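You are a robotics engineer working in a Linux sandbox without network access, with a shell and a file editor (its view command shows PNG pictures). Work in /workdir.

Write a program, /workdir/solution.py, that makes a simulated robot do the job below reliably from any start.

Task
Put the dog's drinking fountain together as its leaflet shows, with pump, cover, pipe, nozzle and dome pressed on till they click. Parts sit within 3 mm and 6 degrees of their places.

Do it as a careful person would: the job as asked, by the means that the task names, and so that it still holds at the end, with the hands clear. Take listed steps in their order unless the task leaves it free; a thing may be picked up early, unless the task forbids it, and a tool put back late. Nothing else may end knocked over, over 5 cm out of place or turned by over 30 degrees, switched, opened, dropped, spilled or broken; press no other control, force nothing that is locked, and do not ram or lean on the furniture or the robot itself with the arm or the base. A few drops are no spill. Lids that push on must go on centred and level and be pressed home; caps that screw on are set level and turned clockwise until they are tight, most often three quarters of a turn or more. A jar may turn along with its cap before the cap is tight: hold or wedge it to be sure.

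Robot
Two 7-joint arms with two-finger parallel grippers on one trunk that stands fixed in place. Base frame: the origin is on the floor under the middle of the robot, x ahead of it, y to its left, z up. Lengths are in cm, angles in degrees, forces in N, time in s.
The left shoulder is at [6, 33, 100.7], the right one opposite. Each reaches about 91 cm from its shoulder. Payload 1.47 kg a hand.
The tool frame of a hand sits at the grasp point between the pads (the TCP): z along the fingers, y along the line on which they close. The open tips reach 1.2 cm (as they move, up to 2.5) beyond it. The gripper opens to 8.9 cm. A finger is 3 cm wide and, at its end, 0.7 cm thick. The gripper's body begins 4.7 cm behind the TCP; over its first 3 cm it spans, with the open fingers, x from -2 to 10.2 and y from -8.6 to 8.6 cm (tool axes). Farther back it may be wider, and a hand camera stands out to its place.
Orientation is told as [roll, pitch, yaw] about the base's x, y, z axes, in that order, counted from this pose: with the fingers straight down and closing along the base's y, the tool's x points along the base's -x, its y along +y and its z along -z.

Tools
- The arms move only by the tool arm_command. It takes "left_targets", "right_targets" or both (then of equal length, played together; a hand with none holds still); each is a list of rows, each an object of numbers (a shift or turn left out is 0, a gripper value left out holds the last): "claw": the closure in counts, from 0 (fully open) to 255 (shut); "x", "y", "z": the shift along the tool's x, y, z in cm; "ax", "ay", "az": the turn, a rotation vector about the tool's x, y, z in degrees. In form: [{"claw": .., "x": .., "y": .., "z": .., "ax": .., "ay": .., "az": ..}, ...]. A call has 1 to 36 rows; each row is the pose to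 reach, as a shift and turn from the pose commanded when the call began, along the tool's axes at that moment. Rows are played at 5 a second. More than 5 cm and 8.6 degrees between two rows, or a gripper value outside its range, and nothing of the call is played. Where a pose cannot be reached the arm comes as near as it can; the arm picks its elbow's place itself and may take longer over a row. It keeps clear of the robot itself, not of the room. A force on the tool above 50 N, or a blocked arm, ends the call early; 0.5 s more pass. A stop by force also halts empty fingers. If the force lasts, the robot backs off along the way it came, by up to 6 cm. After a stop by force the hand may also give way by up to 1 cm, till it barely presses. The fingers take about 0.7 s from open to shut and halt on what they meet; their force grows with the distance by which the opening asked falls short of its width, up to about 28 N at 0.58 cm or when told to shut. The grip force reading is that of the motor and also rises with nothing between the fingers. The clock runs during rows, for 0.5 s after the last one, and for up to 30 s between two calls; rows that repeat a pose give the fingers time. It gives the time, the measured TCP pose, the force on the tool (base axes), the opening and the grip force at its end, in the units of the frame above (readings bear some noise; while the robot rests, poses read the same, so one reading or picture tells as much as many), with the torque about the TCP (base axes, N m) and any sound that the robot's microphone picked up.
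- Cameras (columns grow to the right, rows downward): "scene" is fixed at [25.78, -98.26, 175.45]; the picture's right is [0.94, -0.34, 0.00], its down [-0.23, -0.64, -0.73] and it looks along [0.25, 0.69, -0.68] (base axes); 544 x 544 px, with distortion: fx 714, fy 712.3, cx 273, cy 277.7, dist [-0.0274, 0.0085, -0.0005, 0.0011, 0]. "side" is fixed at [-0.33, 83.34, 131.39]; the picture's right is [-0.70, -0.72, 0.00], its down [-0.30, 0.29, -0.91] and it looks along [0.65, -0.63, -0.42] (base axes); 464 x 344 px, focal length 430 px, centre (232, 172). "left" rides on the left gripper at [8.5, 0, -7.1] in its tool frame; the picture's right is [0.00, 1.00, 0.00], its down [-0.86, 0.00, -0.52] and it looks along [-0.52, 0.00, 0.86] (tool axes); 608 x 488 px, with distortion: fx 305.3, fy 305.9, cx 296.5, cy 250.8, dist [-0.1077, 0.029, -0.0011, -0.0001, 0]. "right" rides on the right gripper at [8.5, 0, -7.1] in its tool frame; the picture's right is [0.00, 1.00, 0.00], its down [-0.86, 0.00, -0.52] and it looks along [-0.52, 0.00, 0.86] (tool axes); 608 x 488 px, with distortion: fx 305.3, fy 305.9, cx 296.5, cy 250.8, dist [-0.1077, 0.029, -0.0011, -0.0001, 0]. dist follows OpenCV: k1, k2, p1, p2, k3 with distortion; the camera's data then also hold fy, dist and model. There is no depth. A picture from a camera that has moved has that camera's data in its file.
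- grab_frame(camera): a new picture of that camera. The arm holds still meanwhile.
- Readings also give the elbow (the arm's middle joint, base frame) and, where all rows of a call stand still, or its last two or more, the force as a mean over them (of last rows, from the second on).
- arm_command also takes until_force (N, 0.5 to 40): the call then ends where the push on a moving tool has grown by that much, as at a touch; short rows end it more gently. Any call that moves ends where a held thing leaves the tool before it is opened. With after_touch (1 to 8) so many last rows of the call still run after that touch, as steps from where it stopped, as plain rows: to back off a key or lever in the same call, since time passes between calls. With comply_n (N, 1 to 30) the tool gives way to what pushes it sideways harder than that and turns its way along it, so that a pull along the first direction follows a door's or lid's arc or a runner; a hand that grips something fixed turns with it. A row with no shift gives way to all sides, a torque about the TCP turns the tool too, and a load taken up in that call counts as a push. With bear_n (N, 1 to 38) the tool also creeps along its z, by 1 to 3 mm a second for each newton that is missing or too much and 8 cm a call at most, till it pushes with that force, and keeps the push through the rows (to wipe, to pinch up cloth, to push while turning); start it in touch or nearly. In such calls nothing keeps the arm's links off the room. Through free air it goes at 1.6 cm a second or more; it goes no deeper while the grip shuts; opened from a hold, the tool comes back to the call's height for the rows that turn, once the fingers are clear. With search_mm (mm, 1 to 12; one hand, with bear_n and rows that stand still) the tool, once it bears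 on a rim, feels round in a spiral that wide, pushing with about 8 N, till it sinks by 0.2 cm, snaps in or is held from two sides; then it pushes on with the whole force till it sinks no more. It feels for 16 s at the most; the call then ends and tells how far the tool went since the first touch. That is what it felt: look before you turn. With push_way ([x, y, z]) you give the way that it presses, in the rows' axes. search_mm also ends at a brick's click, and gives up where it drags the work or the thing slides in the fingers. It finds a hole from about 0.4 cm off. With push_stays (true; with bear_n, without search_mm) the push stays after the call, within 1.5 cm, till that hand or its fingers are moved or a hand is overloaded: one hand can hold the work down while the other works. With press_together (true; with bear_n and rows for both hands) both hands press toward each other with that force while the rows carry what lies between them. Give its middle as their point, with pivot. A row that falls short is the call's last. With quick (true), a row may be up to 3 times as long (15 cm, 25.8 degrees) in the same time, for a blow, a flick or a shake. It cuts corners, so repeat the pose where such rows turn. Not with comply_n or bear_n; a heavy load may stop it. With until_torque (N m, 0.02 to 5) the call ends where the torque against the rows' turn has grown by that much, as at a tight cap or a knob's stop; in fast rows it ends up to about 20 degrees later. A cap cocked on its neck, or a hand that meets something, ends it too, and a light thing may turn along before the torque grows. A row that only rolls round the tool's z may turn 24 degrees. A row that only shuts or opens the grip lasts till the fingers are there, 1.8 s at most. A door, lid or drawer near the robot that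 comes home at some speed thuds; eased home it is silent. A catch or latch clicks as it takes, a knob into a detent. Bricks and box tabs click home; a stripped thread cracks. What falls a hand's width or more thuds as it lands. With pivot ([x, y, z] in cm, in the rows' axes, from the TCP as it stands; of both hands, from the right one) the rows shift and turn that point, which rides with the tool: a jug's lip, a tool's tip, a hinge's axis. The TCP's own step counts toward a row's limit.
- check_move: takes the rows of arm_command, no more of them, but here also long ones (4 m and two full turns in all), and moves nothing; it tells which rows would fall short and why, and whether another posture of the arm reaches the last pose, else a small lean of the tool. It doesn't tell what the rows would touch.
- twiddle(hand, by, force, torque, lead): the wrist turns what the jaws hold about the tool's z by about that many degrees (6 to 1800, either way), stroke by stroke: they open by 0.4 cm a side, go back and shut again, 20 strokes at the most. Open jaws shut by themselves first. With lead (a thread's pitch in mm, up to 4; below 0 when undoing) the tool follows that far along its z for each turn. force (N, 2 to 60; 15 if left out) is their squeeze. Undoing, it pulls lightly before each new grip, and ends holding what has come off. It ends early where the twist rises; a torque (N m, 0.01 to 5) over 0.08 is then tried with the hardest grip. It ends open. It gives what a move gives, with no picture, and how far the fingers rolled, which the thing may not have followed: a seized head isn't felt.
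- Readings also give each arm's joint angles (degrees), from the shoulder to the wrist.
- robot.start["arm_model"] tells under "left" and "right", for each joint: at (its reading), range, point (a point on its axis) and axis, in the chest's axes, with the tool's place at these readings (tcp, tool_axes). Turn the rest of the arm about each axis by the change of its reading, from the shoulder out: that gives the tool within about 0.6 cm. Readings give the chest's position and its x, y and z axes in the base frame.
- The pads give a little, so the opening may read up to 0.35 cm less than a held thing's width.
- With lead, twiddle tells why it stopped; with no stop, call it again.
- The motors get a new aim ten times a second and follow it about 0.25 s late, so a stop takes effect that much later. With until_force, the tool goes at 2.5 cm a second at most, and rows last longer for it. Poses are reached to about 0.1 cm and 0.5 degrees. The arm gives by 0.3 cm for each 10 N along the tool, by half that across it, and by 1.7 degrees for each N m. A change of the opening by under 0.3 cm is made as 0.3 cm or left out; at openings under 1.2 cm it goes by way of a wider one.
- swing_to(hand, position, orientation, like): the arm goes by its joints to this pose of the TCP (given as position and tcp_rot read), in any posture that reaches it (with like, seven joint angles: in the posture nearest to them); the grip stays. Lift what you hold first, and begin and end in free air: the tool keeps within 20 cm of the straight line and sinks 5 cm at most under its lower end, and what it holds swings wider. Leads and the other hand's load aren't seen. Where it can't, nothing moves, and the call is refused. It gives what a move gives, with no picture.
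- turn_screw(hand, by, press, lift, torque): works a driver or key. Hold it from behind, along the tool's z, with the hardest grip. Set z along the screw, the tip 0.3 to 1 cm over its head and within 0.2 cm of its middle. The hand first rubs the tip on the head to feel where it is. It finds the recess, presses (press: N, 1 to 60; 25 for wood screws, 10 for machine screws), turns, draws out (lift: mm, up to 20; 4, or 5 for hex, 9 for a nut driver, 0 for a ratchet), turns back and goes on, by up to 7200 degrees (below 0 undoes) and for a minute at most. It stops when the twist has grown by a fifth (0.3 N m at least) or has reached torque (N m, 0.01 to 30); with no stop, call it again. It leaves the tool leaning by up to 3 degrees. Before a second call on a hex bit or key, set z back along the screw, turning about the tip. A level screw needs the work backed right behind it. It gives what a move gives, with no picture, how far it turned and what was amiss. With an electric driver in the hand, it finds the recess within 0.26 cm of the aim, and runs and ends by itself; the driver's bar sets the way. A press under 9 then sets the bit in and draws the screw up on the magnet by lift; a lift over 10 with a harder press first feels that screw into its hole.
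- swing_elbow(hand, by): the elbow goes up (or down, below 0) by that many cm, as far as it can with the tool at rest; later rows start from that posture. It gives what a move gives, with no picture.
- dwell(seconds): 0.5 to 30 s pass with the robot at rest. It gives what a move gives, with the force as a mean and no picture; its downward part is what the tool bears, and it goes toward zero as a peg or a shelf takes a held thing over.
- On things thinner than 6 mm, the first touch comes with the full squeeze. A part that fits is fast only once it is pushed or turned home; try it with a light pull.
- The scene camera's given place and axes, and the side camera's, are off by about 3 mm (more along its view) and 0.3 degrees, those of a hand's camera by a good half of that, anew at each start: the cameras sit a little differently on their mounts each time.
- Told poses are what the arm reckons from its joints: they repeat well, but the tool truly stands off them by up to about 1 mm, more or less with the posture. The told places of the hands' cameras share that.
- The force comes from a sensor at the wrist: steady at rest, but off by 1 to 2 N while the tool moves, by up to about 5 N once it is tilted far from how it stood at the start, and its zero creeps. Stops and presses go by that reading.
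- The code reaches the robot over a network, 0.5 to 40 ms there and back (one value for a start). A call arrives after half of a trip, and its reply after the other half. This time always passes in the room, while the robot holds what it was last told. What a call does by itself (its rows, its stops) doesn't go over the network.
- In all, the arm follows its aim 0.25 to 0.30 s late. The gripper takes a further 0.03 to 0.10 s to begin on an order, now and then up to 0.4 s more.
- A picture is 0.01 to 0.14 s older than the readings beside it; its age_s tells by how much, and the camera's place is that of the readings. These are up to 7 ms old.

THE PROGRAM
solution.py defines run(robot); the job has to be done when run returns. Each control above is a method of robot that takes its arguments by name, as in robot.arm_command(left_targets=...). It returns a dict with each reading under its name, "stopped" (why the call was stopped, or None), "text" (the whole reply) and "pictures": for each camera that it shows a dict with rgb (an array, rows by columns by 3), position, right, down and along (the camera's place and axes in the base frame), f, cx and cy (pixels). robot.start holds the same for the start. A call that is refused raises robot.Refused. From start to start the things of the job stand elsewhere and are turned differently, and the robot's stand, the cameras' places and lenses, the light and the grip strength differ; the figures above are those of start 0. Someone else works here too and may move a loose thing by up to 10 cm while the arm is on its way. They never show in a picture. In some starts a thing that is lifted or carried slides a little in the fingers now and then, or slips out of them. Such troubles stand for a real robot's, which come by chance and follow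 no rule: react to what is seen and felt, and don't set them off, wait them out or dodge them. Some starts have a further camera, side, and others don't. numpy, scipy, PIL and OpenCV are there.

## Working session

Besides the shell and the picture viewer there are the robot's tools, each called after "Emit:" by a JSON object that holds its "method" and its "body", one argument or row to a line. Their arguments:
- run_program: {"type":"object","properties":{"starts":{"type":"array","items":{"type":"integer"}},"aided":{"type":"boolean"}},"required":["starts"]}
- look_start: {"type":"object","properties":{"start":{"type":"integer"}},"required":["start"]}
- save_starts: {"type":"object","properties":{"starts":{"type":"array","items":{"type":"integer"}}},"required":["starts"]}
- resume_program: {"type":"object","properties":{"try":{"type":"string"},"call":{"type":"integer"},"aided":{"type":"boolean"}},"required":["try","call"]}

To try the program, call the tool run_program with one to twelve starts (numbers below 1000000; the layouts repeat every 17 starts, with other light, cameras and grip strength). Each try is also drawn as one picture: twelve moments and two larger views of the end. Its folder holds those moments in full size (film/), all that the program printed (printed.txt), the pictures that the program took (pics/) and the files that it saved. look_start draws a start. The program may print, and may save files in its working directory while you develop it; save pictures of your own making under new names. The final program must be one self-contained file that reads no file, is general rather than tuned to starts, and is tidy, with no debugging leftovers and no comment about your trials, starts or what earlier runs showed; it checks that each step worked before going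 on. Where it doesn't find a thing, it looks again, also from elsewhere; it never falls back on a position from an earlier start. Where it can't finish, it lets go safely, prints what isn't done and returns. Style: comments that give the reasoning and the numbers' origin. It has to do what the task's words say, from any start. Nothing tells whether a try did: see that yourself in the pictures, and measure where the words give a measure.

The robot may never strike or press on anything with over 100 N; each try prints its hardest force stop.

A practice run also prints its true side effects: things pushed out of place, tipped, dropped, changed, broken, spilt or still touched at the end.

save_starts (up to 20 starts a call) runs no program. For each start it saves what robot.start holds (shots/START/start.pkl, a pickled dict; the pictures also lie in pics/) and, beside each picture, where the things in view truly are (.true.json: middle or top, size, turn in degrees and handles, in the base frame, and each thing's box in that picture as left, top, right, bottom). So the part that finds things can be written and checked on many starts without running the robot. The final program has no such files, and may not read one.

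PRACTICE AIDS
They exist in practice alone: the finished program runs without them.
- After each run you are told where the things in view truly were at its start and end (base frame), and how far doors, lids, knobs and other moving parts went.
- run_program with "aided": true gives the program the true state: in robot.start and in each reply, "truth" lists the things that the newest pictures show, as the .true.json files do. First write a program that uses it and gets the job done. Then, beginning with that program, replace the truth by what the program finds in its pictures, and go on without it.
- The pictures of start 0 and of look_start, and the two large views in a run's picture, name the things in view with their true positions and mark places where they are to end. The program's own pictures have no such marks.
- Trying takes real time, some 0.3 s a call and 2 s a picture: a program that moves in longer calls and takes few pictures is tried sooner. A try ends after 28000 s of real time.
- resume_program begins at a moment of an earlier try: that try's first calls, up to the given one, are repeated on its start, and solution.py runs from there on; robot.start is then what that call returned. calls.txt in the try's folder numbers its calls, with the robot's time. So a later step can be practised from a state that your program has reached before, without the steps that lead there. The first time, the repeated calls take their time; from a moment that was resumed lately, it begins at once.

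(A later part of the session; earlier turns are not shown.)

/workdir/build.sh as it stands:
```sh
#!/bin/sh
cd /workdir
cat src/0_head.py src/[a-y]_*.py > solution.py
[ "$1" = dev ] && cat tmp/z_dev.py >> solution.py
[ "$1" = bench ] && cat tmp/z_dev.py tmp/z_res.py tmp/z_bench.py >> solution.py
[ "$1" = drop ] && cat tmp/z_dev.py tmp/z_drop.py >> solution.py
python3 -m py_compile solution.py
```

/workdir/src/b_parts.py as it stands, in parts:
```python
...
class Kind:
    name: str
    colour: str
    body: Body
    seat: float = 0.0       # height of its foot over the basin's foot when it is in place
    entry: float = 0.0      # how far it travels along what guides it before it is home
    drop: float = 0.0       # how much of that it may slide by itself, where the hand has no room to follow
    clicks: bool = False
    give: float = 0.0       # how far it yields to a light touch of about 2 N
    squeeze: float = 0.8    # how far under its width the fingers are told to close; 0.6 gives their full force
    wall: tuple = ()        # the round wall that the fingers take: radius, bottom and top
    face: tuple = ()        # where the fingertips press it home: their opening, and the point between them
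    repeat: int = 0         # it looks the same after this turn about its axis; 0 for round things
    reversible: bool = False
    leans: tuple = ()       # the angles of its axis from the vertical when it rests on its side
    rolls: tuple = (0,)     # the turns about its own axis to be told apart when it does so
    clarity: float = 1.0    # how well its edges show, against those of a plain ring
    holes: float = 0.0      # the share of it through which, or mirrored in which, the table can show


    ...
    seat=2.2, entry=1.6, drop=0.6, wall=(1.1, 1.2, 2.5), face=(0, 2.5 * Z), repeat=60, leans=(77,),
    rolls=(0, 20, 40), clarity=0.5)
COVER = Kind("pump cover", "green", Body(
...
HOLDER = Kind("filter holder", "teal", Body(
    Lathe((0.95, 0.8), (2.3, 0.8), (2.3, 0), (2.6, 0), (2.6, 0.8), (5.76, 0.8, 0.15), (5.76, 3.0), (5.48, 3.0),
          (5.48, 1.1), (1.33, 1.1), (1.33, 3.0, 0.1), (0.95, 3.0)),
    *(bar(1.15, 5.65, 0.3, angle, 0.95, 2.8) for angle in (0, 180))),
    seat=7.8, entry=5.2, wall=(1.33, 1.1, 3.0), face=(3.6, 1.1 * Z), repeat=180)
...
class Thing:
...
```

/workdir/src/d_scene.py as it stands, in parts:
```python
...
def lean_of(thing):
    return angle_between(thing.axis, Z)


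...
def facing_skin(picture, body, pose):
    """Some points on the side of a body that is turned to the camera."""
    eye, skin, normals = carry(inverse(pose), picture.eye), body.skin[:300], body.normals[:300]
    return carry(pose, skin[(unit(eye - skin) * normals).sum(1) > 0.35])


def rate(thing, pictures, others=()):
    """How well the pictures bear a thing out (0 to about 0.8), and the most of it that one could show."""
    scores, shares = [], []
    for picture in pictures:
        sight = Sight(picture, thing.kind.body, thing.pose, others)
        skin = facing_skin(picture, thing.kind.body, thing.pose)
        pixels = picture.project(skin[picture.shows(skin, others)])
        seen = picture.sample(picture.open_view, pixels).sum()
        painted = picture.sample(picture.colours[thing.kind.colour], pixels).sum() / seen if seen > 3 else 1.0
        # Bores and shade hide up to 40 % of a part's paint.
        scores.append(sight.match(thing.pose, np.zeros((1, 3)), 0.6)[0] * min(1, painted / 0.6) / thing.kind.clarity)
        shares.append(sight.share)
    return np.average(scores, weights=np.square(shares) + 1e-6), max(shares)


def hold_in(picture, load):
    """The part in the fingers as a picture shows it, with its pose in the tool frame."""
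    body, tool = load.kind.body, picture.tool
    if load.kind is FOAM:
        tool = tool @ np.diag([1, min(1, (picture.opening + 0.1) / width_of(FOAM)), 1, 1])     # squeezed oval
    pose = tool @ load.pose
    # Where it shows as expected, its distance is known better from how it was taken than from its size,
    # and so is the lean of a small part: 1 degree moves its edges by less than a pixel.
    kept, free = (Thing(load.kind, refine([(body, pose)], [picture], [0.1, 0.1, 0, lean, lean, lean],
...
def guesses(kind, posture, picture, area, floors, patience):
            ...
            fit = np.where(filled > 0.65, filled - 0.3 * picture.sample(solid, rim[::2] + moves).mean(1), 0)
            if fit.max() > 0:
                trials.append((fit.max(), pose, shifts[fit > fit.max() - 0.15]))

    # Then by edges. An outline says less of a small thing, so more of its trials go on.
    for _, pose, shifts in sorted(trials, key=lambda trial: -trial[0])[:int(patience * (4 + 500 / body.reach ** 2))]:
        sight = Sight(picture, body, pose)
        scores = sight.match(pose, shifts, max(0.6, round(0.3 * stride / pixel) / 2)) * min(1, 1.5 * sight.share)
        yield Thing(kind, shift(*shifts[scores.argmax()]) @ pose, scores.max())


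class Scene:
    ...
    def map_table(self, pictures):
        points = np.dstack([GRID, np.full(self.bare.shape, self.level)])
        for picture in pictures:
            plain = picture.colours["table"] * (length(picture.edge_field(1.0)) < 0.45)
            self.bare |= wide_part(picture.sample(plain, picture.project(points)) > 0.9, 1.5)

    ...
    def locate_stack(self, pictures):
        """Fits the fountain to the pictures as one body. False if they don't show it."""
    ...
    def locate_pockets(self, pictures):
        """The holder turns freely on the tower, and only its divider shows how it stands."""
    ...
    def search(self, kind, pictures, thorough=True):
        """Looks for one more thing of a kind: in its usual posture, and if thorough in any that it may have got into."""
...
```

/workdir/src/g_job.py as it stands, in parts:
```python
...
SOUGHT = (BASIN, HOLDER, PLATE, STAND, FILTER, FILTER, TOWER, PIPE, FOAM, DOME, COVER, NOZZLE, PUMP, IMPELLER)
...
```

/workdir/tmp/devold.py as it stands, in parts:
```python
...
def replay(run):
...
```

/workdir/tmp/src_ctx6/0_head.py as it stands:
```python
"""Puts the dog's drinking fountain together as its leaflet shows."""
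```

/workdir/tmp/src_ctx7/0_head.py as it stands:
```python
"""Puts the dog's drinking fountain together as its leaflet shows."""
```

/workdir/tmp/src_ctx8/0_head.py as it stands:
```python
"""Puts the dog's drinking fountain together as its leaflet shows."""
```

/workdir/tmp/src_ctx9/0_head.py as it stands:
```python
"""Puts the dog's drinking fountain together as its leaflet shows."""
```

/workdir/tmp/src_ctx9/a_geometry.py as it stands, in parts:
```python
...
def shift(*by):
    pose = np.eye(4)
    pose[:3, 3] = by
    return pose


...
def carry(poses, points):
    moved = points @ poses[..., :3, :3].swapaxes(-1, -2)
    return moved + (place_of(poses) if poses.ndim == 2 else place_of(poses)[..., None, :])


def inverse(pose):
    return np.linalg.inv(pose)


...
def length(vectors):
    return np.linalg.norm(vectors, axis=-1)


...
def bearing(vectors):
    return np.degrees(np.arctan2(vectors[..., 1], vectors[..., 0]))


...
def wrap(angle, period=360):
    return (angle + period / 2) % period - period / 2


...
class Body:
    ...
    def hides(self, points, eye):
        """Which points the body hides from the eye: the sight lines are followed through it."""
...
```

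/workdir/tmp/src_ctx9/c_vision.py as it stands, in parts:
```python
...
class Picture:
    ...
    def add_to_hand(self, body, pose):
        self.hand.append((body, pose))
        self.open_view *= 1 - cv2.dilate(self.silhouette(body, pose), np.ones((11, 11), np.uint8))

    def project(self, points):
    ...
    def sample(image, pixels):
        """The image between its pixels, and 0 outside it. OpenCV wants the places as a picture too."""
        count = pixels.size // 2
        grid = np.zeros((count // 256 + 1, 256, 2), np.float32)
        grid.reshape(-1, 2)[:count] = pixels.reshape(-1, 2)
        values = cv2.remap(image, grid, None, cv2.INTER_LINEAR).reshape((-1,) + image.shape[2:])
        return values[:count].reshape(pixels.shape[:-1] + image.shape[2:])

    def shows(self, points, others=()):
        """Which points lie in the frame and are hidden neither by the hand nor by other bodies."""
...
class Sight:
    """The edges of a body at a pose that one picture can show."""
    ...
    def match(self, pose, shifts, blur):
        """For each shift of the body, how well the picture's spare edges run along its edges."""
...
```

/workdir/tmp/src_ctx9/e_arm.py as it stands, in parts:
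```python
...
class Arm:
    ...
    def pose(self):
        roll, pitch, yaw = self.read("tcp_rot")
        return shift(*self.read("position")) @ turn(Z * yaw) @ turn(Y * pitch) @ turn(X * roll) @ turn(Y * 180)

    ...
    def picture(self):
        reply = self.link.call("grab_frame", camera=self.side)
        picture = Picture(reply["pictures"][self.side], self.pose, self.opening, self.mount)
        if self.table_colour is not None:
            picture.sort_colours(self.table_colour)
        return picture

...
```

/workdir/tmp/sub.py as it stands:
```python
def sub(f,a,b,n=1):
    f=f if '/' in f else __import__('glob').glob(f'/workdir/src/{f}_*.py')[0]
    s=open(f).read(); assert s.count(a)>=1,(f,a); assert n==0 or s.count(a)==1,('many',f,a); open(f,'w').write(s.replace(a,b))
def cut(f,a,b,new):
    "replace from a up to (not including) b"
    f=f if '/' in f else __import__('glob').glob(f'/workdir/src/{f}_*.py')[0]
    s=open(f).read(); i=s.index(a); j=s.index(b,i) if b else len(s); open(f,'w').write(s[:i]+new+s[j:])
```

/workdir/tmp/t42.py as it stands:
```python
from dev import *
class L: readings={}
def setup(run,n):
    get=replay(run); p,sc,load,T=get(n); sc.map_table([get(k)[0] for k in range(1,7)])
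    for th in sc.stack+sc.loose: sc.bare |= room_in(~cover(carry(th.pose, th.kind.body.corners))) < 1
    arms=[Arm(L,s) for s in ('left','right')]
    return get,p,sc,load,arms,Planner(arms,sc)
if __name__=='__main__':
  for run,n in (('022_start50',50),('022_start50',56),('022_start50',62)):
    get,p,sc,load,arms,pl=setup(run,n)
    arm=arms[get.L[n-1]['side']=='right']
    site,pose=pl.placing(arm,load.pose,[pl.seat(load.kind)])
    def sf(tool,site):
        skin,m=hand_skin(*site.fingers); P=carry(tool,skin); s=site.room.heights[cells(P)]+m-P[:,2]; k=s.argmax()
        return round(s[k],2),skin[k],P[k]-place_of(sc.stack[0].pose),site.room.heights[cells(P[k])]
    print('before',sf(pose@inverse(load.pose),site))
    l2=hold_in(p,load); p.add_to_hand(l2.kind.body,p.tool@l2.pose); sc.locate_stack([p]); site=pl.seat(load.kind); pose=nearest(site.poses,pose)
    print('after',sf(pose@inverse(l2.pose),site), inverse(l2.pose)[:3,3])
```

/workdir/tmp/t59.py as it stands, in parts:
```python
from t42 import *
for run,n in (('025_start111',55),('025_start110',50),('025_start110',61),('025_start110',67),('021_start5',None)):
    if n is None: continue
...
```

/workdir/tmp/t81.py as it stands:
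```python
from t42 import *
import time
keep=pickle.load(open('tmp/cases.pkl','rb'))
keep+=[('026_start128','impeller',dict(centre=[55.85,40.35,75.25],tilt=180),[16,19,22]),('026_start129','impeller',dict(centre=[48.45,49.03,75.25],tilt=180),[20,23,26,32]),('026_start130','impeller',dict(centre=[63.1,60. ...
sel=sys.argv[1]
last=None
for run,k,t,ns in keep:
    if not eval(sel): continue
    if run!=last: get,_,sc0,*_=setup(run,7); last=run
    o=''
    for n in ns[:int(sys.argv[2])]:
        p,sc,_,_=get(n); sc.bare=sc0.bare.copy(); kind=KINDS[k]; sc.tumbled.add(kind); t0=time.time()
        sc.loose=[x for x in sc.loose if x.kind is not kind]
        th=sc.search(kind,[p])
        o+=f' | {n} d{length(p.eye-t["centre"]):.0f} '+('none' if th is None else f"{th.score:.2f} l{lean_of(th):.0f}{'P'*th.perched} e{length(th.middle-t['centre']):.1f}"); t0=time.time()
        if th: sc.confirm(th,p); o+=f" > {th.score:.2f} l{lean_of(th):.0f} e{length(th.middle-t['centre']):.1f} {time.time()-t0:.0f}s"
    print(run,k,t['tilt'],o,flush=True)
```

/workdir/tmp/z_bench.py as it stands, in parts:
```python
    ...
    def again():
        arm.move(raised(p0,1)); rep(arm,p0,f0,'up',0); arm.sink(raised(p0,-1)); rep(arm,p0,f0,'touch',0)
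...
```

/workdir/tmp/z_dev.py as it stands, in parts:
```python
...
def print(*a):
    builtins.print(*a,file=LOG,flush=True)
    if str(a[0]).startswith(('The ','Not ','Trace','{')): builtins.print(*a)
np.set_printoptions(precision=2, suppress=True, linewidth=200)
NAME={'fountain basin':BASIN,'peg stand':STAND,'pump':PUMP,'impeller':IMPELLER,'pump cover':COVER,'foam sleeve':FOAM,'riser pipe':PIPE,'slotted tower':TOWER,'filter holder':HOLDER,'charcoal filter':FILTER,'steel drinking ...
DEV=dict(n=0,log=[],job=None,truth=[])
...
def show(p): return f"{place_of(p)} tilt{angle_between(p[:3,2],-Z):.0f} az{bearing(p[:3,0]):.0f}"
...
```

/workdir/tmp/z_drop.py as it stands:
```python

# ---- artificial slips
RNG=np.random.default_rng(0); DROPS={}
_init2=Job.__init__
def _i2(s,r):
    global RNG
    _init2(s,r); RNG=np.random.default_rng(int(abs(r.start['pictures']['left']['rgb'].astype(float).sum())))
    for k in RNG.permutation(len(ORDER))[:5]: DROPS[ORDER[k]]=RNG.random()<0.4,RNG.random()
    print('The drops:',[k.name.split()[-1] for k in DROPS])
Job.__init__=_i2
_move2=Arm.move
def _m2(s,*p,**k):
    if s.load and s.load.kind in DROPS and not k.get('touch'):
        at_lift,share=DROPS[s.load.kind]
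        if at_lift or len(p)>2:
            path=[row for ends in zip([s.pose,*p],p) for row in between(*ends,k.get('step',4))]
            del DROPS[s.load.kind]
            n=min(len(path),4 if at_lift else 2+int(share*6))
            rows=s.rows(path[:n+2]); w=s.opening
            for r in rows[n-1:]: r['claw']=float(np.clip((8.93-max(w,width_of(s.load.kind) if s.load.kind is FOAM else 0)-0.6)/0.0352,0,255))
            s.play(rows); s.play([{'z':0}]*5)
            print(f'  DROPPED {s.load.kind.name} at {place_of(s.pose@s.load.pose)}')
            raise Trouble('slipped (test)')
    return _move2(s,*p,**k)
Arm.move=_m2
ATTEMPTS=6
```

View /workdir/tmp/o.png

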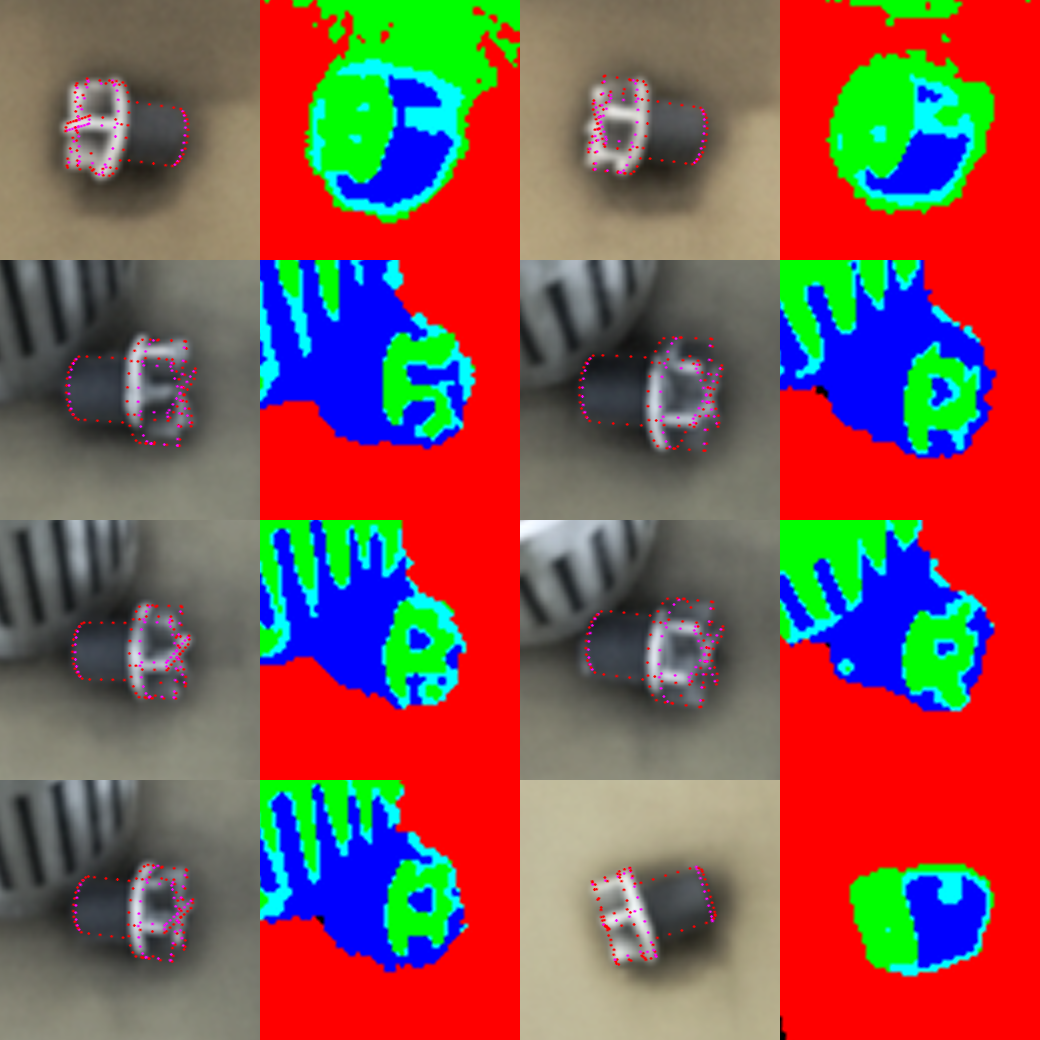

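```bash
cd /workdir; cat > tmp/ed.py <<'EOF'
from sub import *
sub('b','''    holes: float''','''    magnet: float = -1.0    # up to this height it is a dark magnet
    holes: float''')
sub('b','''rolls=(0, 20, 40), clarity=0.5)''','''rolls=(0, 20, 40), clarity=0.5, magnet=1.55)''')
cut('d','''def rate(thing''','''def hold_in''','''def paint_on(thing, picture, others=()):
    """How fully a picture shows a thing's paint in its place, from 0 to 1. Bores and shade may hide 40 % of it."""
    kind, shares = thing.kind, [1.0]
    skin = facing_skin(picture, kind.body, thing.pose)
    patches = {kind.colour: skin}
    if kind.magnet > 0 and lean_of(thing) > 25:
        dark = carry(inverse(thing.pose), skin)[:, 2] < kind.magnet
        patches, others = {kind.colour: skin[~dark], "black": skin[dark]}, [*others, (kind.body, thing.pose)]
    for colour, points in patches.items():
        pixels = picture.project(points[picture.shows(points, others)])
        seen = picture.sample(picture.open_view, pixels).sum()
        if seen > 3:
            shares.append(picture.sample(picture.colours[colour], pixels).sum() / seen / 0.6)
    return min(shares)


def rate(thing, pictures, others=()):
    """How well the pictures bear a thing out (0 to about 0.8), and the most of it that one could show."""
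    sights = [Sight(picture, thing.kind.body, thing.pose, others) for picture in pictures]
    scores = [sight.match(thing.pose, np.zeros((1, 3)), 0.6)[0] * paint_on(thing, sight.picture, others) for sight in sights]
    shares = [sight.share for sight in sights]
    return np.average(scores, weights=np.square(shares) + 1e-6) / thing.kind.clarity, max(shares)


''')
sub('d','''        yield Thing(kind, shift(*shifts[scores.argmax()]) @ pose, scores.max())
''','''        guess = Thing(kind, shift(*shifts[scores.argmax()]) @ pose)
        guess.score = scores.max() * paint_on(guess, picture)
        yield guess
''')
EOF
(cd tmp; python3 ed.py); python3 tmp/t81.py "k=='impeller'" 5
```

```text
023_start51 impeller 76  | 17 d27 none | 20 d30 none | 21 d26 0.63 l77 e0.1 > 0.75 l77 e0.1 3s | 24 d29 none | 25 d29 none
023_start55 impeller 76  | 21 d30 0.70 l77 e0.3 > 0.71 l77 e0.3 3s
023_start62 impeller 0  | 16 d26 0.81 l0 e0.2 > 0.81 l0 e0.2 0s
026_start121 impeller 76  | 15 d29 0.67 l180 e1.0 > 0.65 l77 e0.0 3s | 18 d30 0.62 l77 e0.0 > 0.63 l77 e0.0 3s
026_start123 impeller 76  | 17 d29 none | 18 d25 0.53 l77 e0.5 > 0.68 l180 e0.9 3s | 21 d31 none | 22 d26 0.53 l77 e0.4 > 0.56 l77 e0.4 3s | 25 d30 0.44 l77 e0.0 > 0.51 l77 e0.0 3s
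026_start130 impeller 76 
026_start131 impeller 76  | 31 d30 0.73 l180 e0.9 > 0.71 l180 e0.9 3s
026_start128 impeller 180  | 16 d28 0.99 l180 e0.0 > 0.99 l180 e0.0 3s | 19 d30 0.95 l180 e0.0 > 0.96 l180 e0.0 3s | 22 d31 0.55 l180 e0.1 > 0.55 l180 e0.1 3s
026_start129 impeller 180  | 20 d28 1.04 l180 e0.0 > 1.04 l180 e0.0 3s | 23 d28 0.94 l180 e0.0 > 0.93 l180 e0.0 3s | 26 d28 0.95 l180 e0.0 > 0.99 l180 e0.0 3s | 32 d28 0.98 l180 e0.0 > 0.98 l180 e0.0 3s
026_start130 impeller 76  | 20 d37 0.66 l77 e0.1 > 0.66 l77 e0.1 3s
```

```bash
cd /workdir; cat > tmp/ed.py <<'EOF'
from sub import *
cut('d','''def paint_on(thing''','''def rate''','''def paint_on(thing, picture, others=()):
    """How fully a picture shows a thing's paint in its place, from 0 to 1. Bores and shade may hide 40 % of it."""
    kind, contrast = thing.kind, 1.0
    skin = facing_skin(picture, kind.body, thing.pose)
    if kind.magnet > 0 and lean_of(thing) > 25:
        # The magnet shows how it lies: even in shade, two thirds of the rest are half as bright again.
        skin = skin[~kind.body.hides(*(carry(inverse(thing.pose), points) for points in (skin, picture.eye)))]
        dark = carry(inverse(thing.pose), skin)[:, 2] < kind.magnet
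        light = np.log(picture.sample(picture.linear, picture.project(skin))[:, 1] + 1)
        if 0 < dark.sum() < len(dark):
            contrast = np.clip((np.percentile(light[~dark], 33) - np.median(light[dark])) / 0.4, 0, 1)
            skin = skin[~dark]
    pixels = picture.project(skin[picture.shows(skin, others)])
    seen = picture.sample(picture.open_view, pixels).sum()
    return contrast * (min(1, picture.sample(picture.colours[kind.colour], pixels).sum() / seen / 0.6) if seen > 3 else 1)


''')
EOF
(cd tmp; python3 ed.py); python3 tmp/t81.py "k=='impeller'" 5
```

```text
023_start51 impeller 76  | 17 d27 none | 20 d30 0.54 l77 e0.1 > 0.63 l77 e0.1 3s | 21 d26 0.65 l77 e0.1 > 0.73 l77 e0.1 3s | 24 d29 0.67 l77 e0.1 > 0.80 l77 e0.1 5s | 25 d29 none
023_start55 impeller 76  | 21 d30 0.69 l77 e0.3 > 0.70 l77 e0.3 3s
023_start62 impeller 0  | 16 d26 0.81 l0 e0.2 > 0.81 l0 e0.2 0s
026_start121 impeller 76  | 15 d29 0.67 l180 e1.0 > 0.65 l77 e0.0 3s | 18 d30 0.62 l77 e0.0 > 0.63 l77 e0.0 3s
026_start123 impeller 76  | 17 d29 none | 18 d25 0.52 l77 e0.5 > 0.52 l77 e0.5 3s | 21 d31 none | 22 d26 none | 25 d30 0.44 l77 e0.0 > 0.51 l77 e0.0 3s
026_start130 impeller 76 
026_start131 impeller 76  | 31 d30 none
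026_start128 impeller 180  | 16 d28 0.99 l180 e0.0 > 0.99 l180 e0.0 3s | 19 d30 0.95 l180 e0.0 > 0.96 l180 e0.0 3s | 22 d31 0.91 l180 e0.1 > 0.91 l180 e0.1 3s
026_start129 impeller 180  | 20 d28 1.04 l180 e0.0 > 1.04 l180 e0.0 3s | 23 d28 0.94 l180 e0.0 > 0.93 l180 e0.0 3s | 26 d28 0.95 l180 e0.0 > 0.99 l180 e0.0 3s | 32 d28 0.98 l180 e0.0 > 0.98 l180 e0.0 3s
026_start130 impeller 76  | 20 d37 0.66 l77 e0.1 > 0.66 l77 e0.1 3s
```

```bash
cd /workdir; cat > tmp/t84.py <<'EOF'
from t42 import *
import time
for run,ns in (('026_start121',(65,66)),('025_start105',(38,39)),('025_start112',(38,39)),('025_start110',(73,74))):
    get=replay(run); ps=[]; sc=get(ns[0])[1]
    for n in ns:
        p,_,load,T=get(n); load=hold_in(p,load); p.add_to_hand(load.kind.body,p.tool@load.pose); ps.append(p); t0=time.time()
        r=sc.locate_stack(ps); sc.locate_pockets(ps); h=[t for t in sc.stack if t.kind is HOLDER][0]; tr=[t for t in T if t['name']=='filter holder'][0]
        print(run,n,r,wrap(bearing(h.pose[:3,0])-tr['yaw'],180).round(1),h.middle-tr['centre'],round(time.time()-t0,1))
get=replay('026_start131'); ps=[get(k)[0] for k in range(1,7)]; sc=Scene(74.); sc.map_table(ps); T={}
for k in range(1,7): T.update({(t['name'],tuple(t['centre'])):t for t in get(k)[3]})
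t0=time.time()
for kind in SOUGHT:
    th=sc.search(kind,ps,thorough=False); c=[t for t in T.values() if NAME.get(t['name']) is kind]
    print(kind.name, th and (round(th.score,2), round(min(length(th.middle-t['centre']) for t in c),2)),end='; ')
print(time.time()-t0)
EOF
python3 tmp/t84.py; awk 'length>125{print FILENAME": "FNR": "length}' src/*.py; ./build.sh drop
```

```text
026_start121 65 True 13.9 [0.01 0.25 0.02] 0.5
026_start121 66 True -0.1 [0.1  0.13 0.02] 1.2
025_start105 38 True -0.5 [-0.01  0.02  0.02] 0.7
025_start105 39 True -0.5 [-0.01  0.    0.02] 1.4
025_start112 38 True 2.0 [ 0.06  0.06 -0.05] 0.7
025_start112 39 True -0.0 [ 0.06  0.04 -0.05] 1.6
025_start110 73 True -2.0 [0.07 0.01 0.16] 0.7
025_start110 74 True -1.5 [0.11 0.03 0.16] 1.4
basin (np.float64(0.69), np.float64(0.16)); filter holder (np.float64(0.59), np.float64(0.03)); steel plate (np.float64(0.68), np.float64(0.06)); peg stand (np.float64(0.55), np.float64(0.11)); charcoal filter (np.float64(0.77), np.float64(0.13)); charcoal filter (np.float64(0.7), np.float64(0.11)); slotted tower (np.float64(0.62), np.float64(0.1)); riser pipe None; foam sleeve (np.float64(0.63), np.float64(0.12)); dome (np.float64(0.83), np.float64(0.01)); pump cover (np.float64(0.52), np.float64(0.05)); nozzle (np.float64(0.59), np.float64(0.04)); pump (np.float64(0.64), np.float64(0.01)); impeller None; 32.99975395202637
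```

```bash
cd /workdir; sed -i 's/\[:5\]: DROPS/[:4]: DROPS/' tmp/z_drop.py; ./build.sh drop; cp -r src tmp/src_ctx10a
```

```text
(no output)
```

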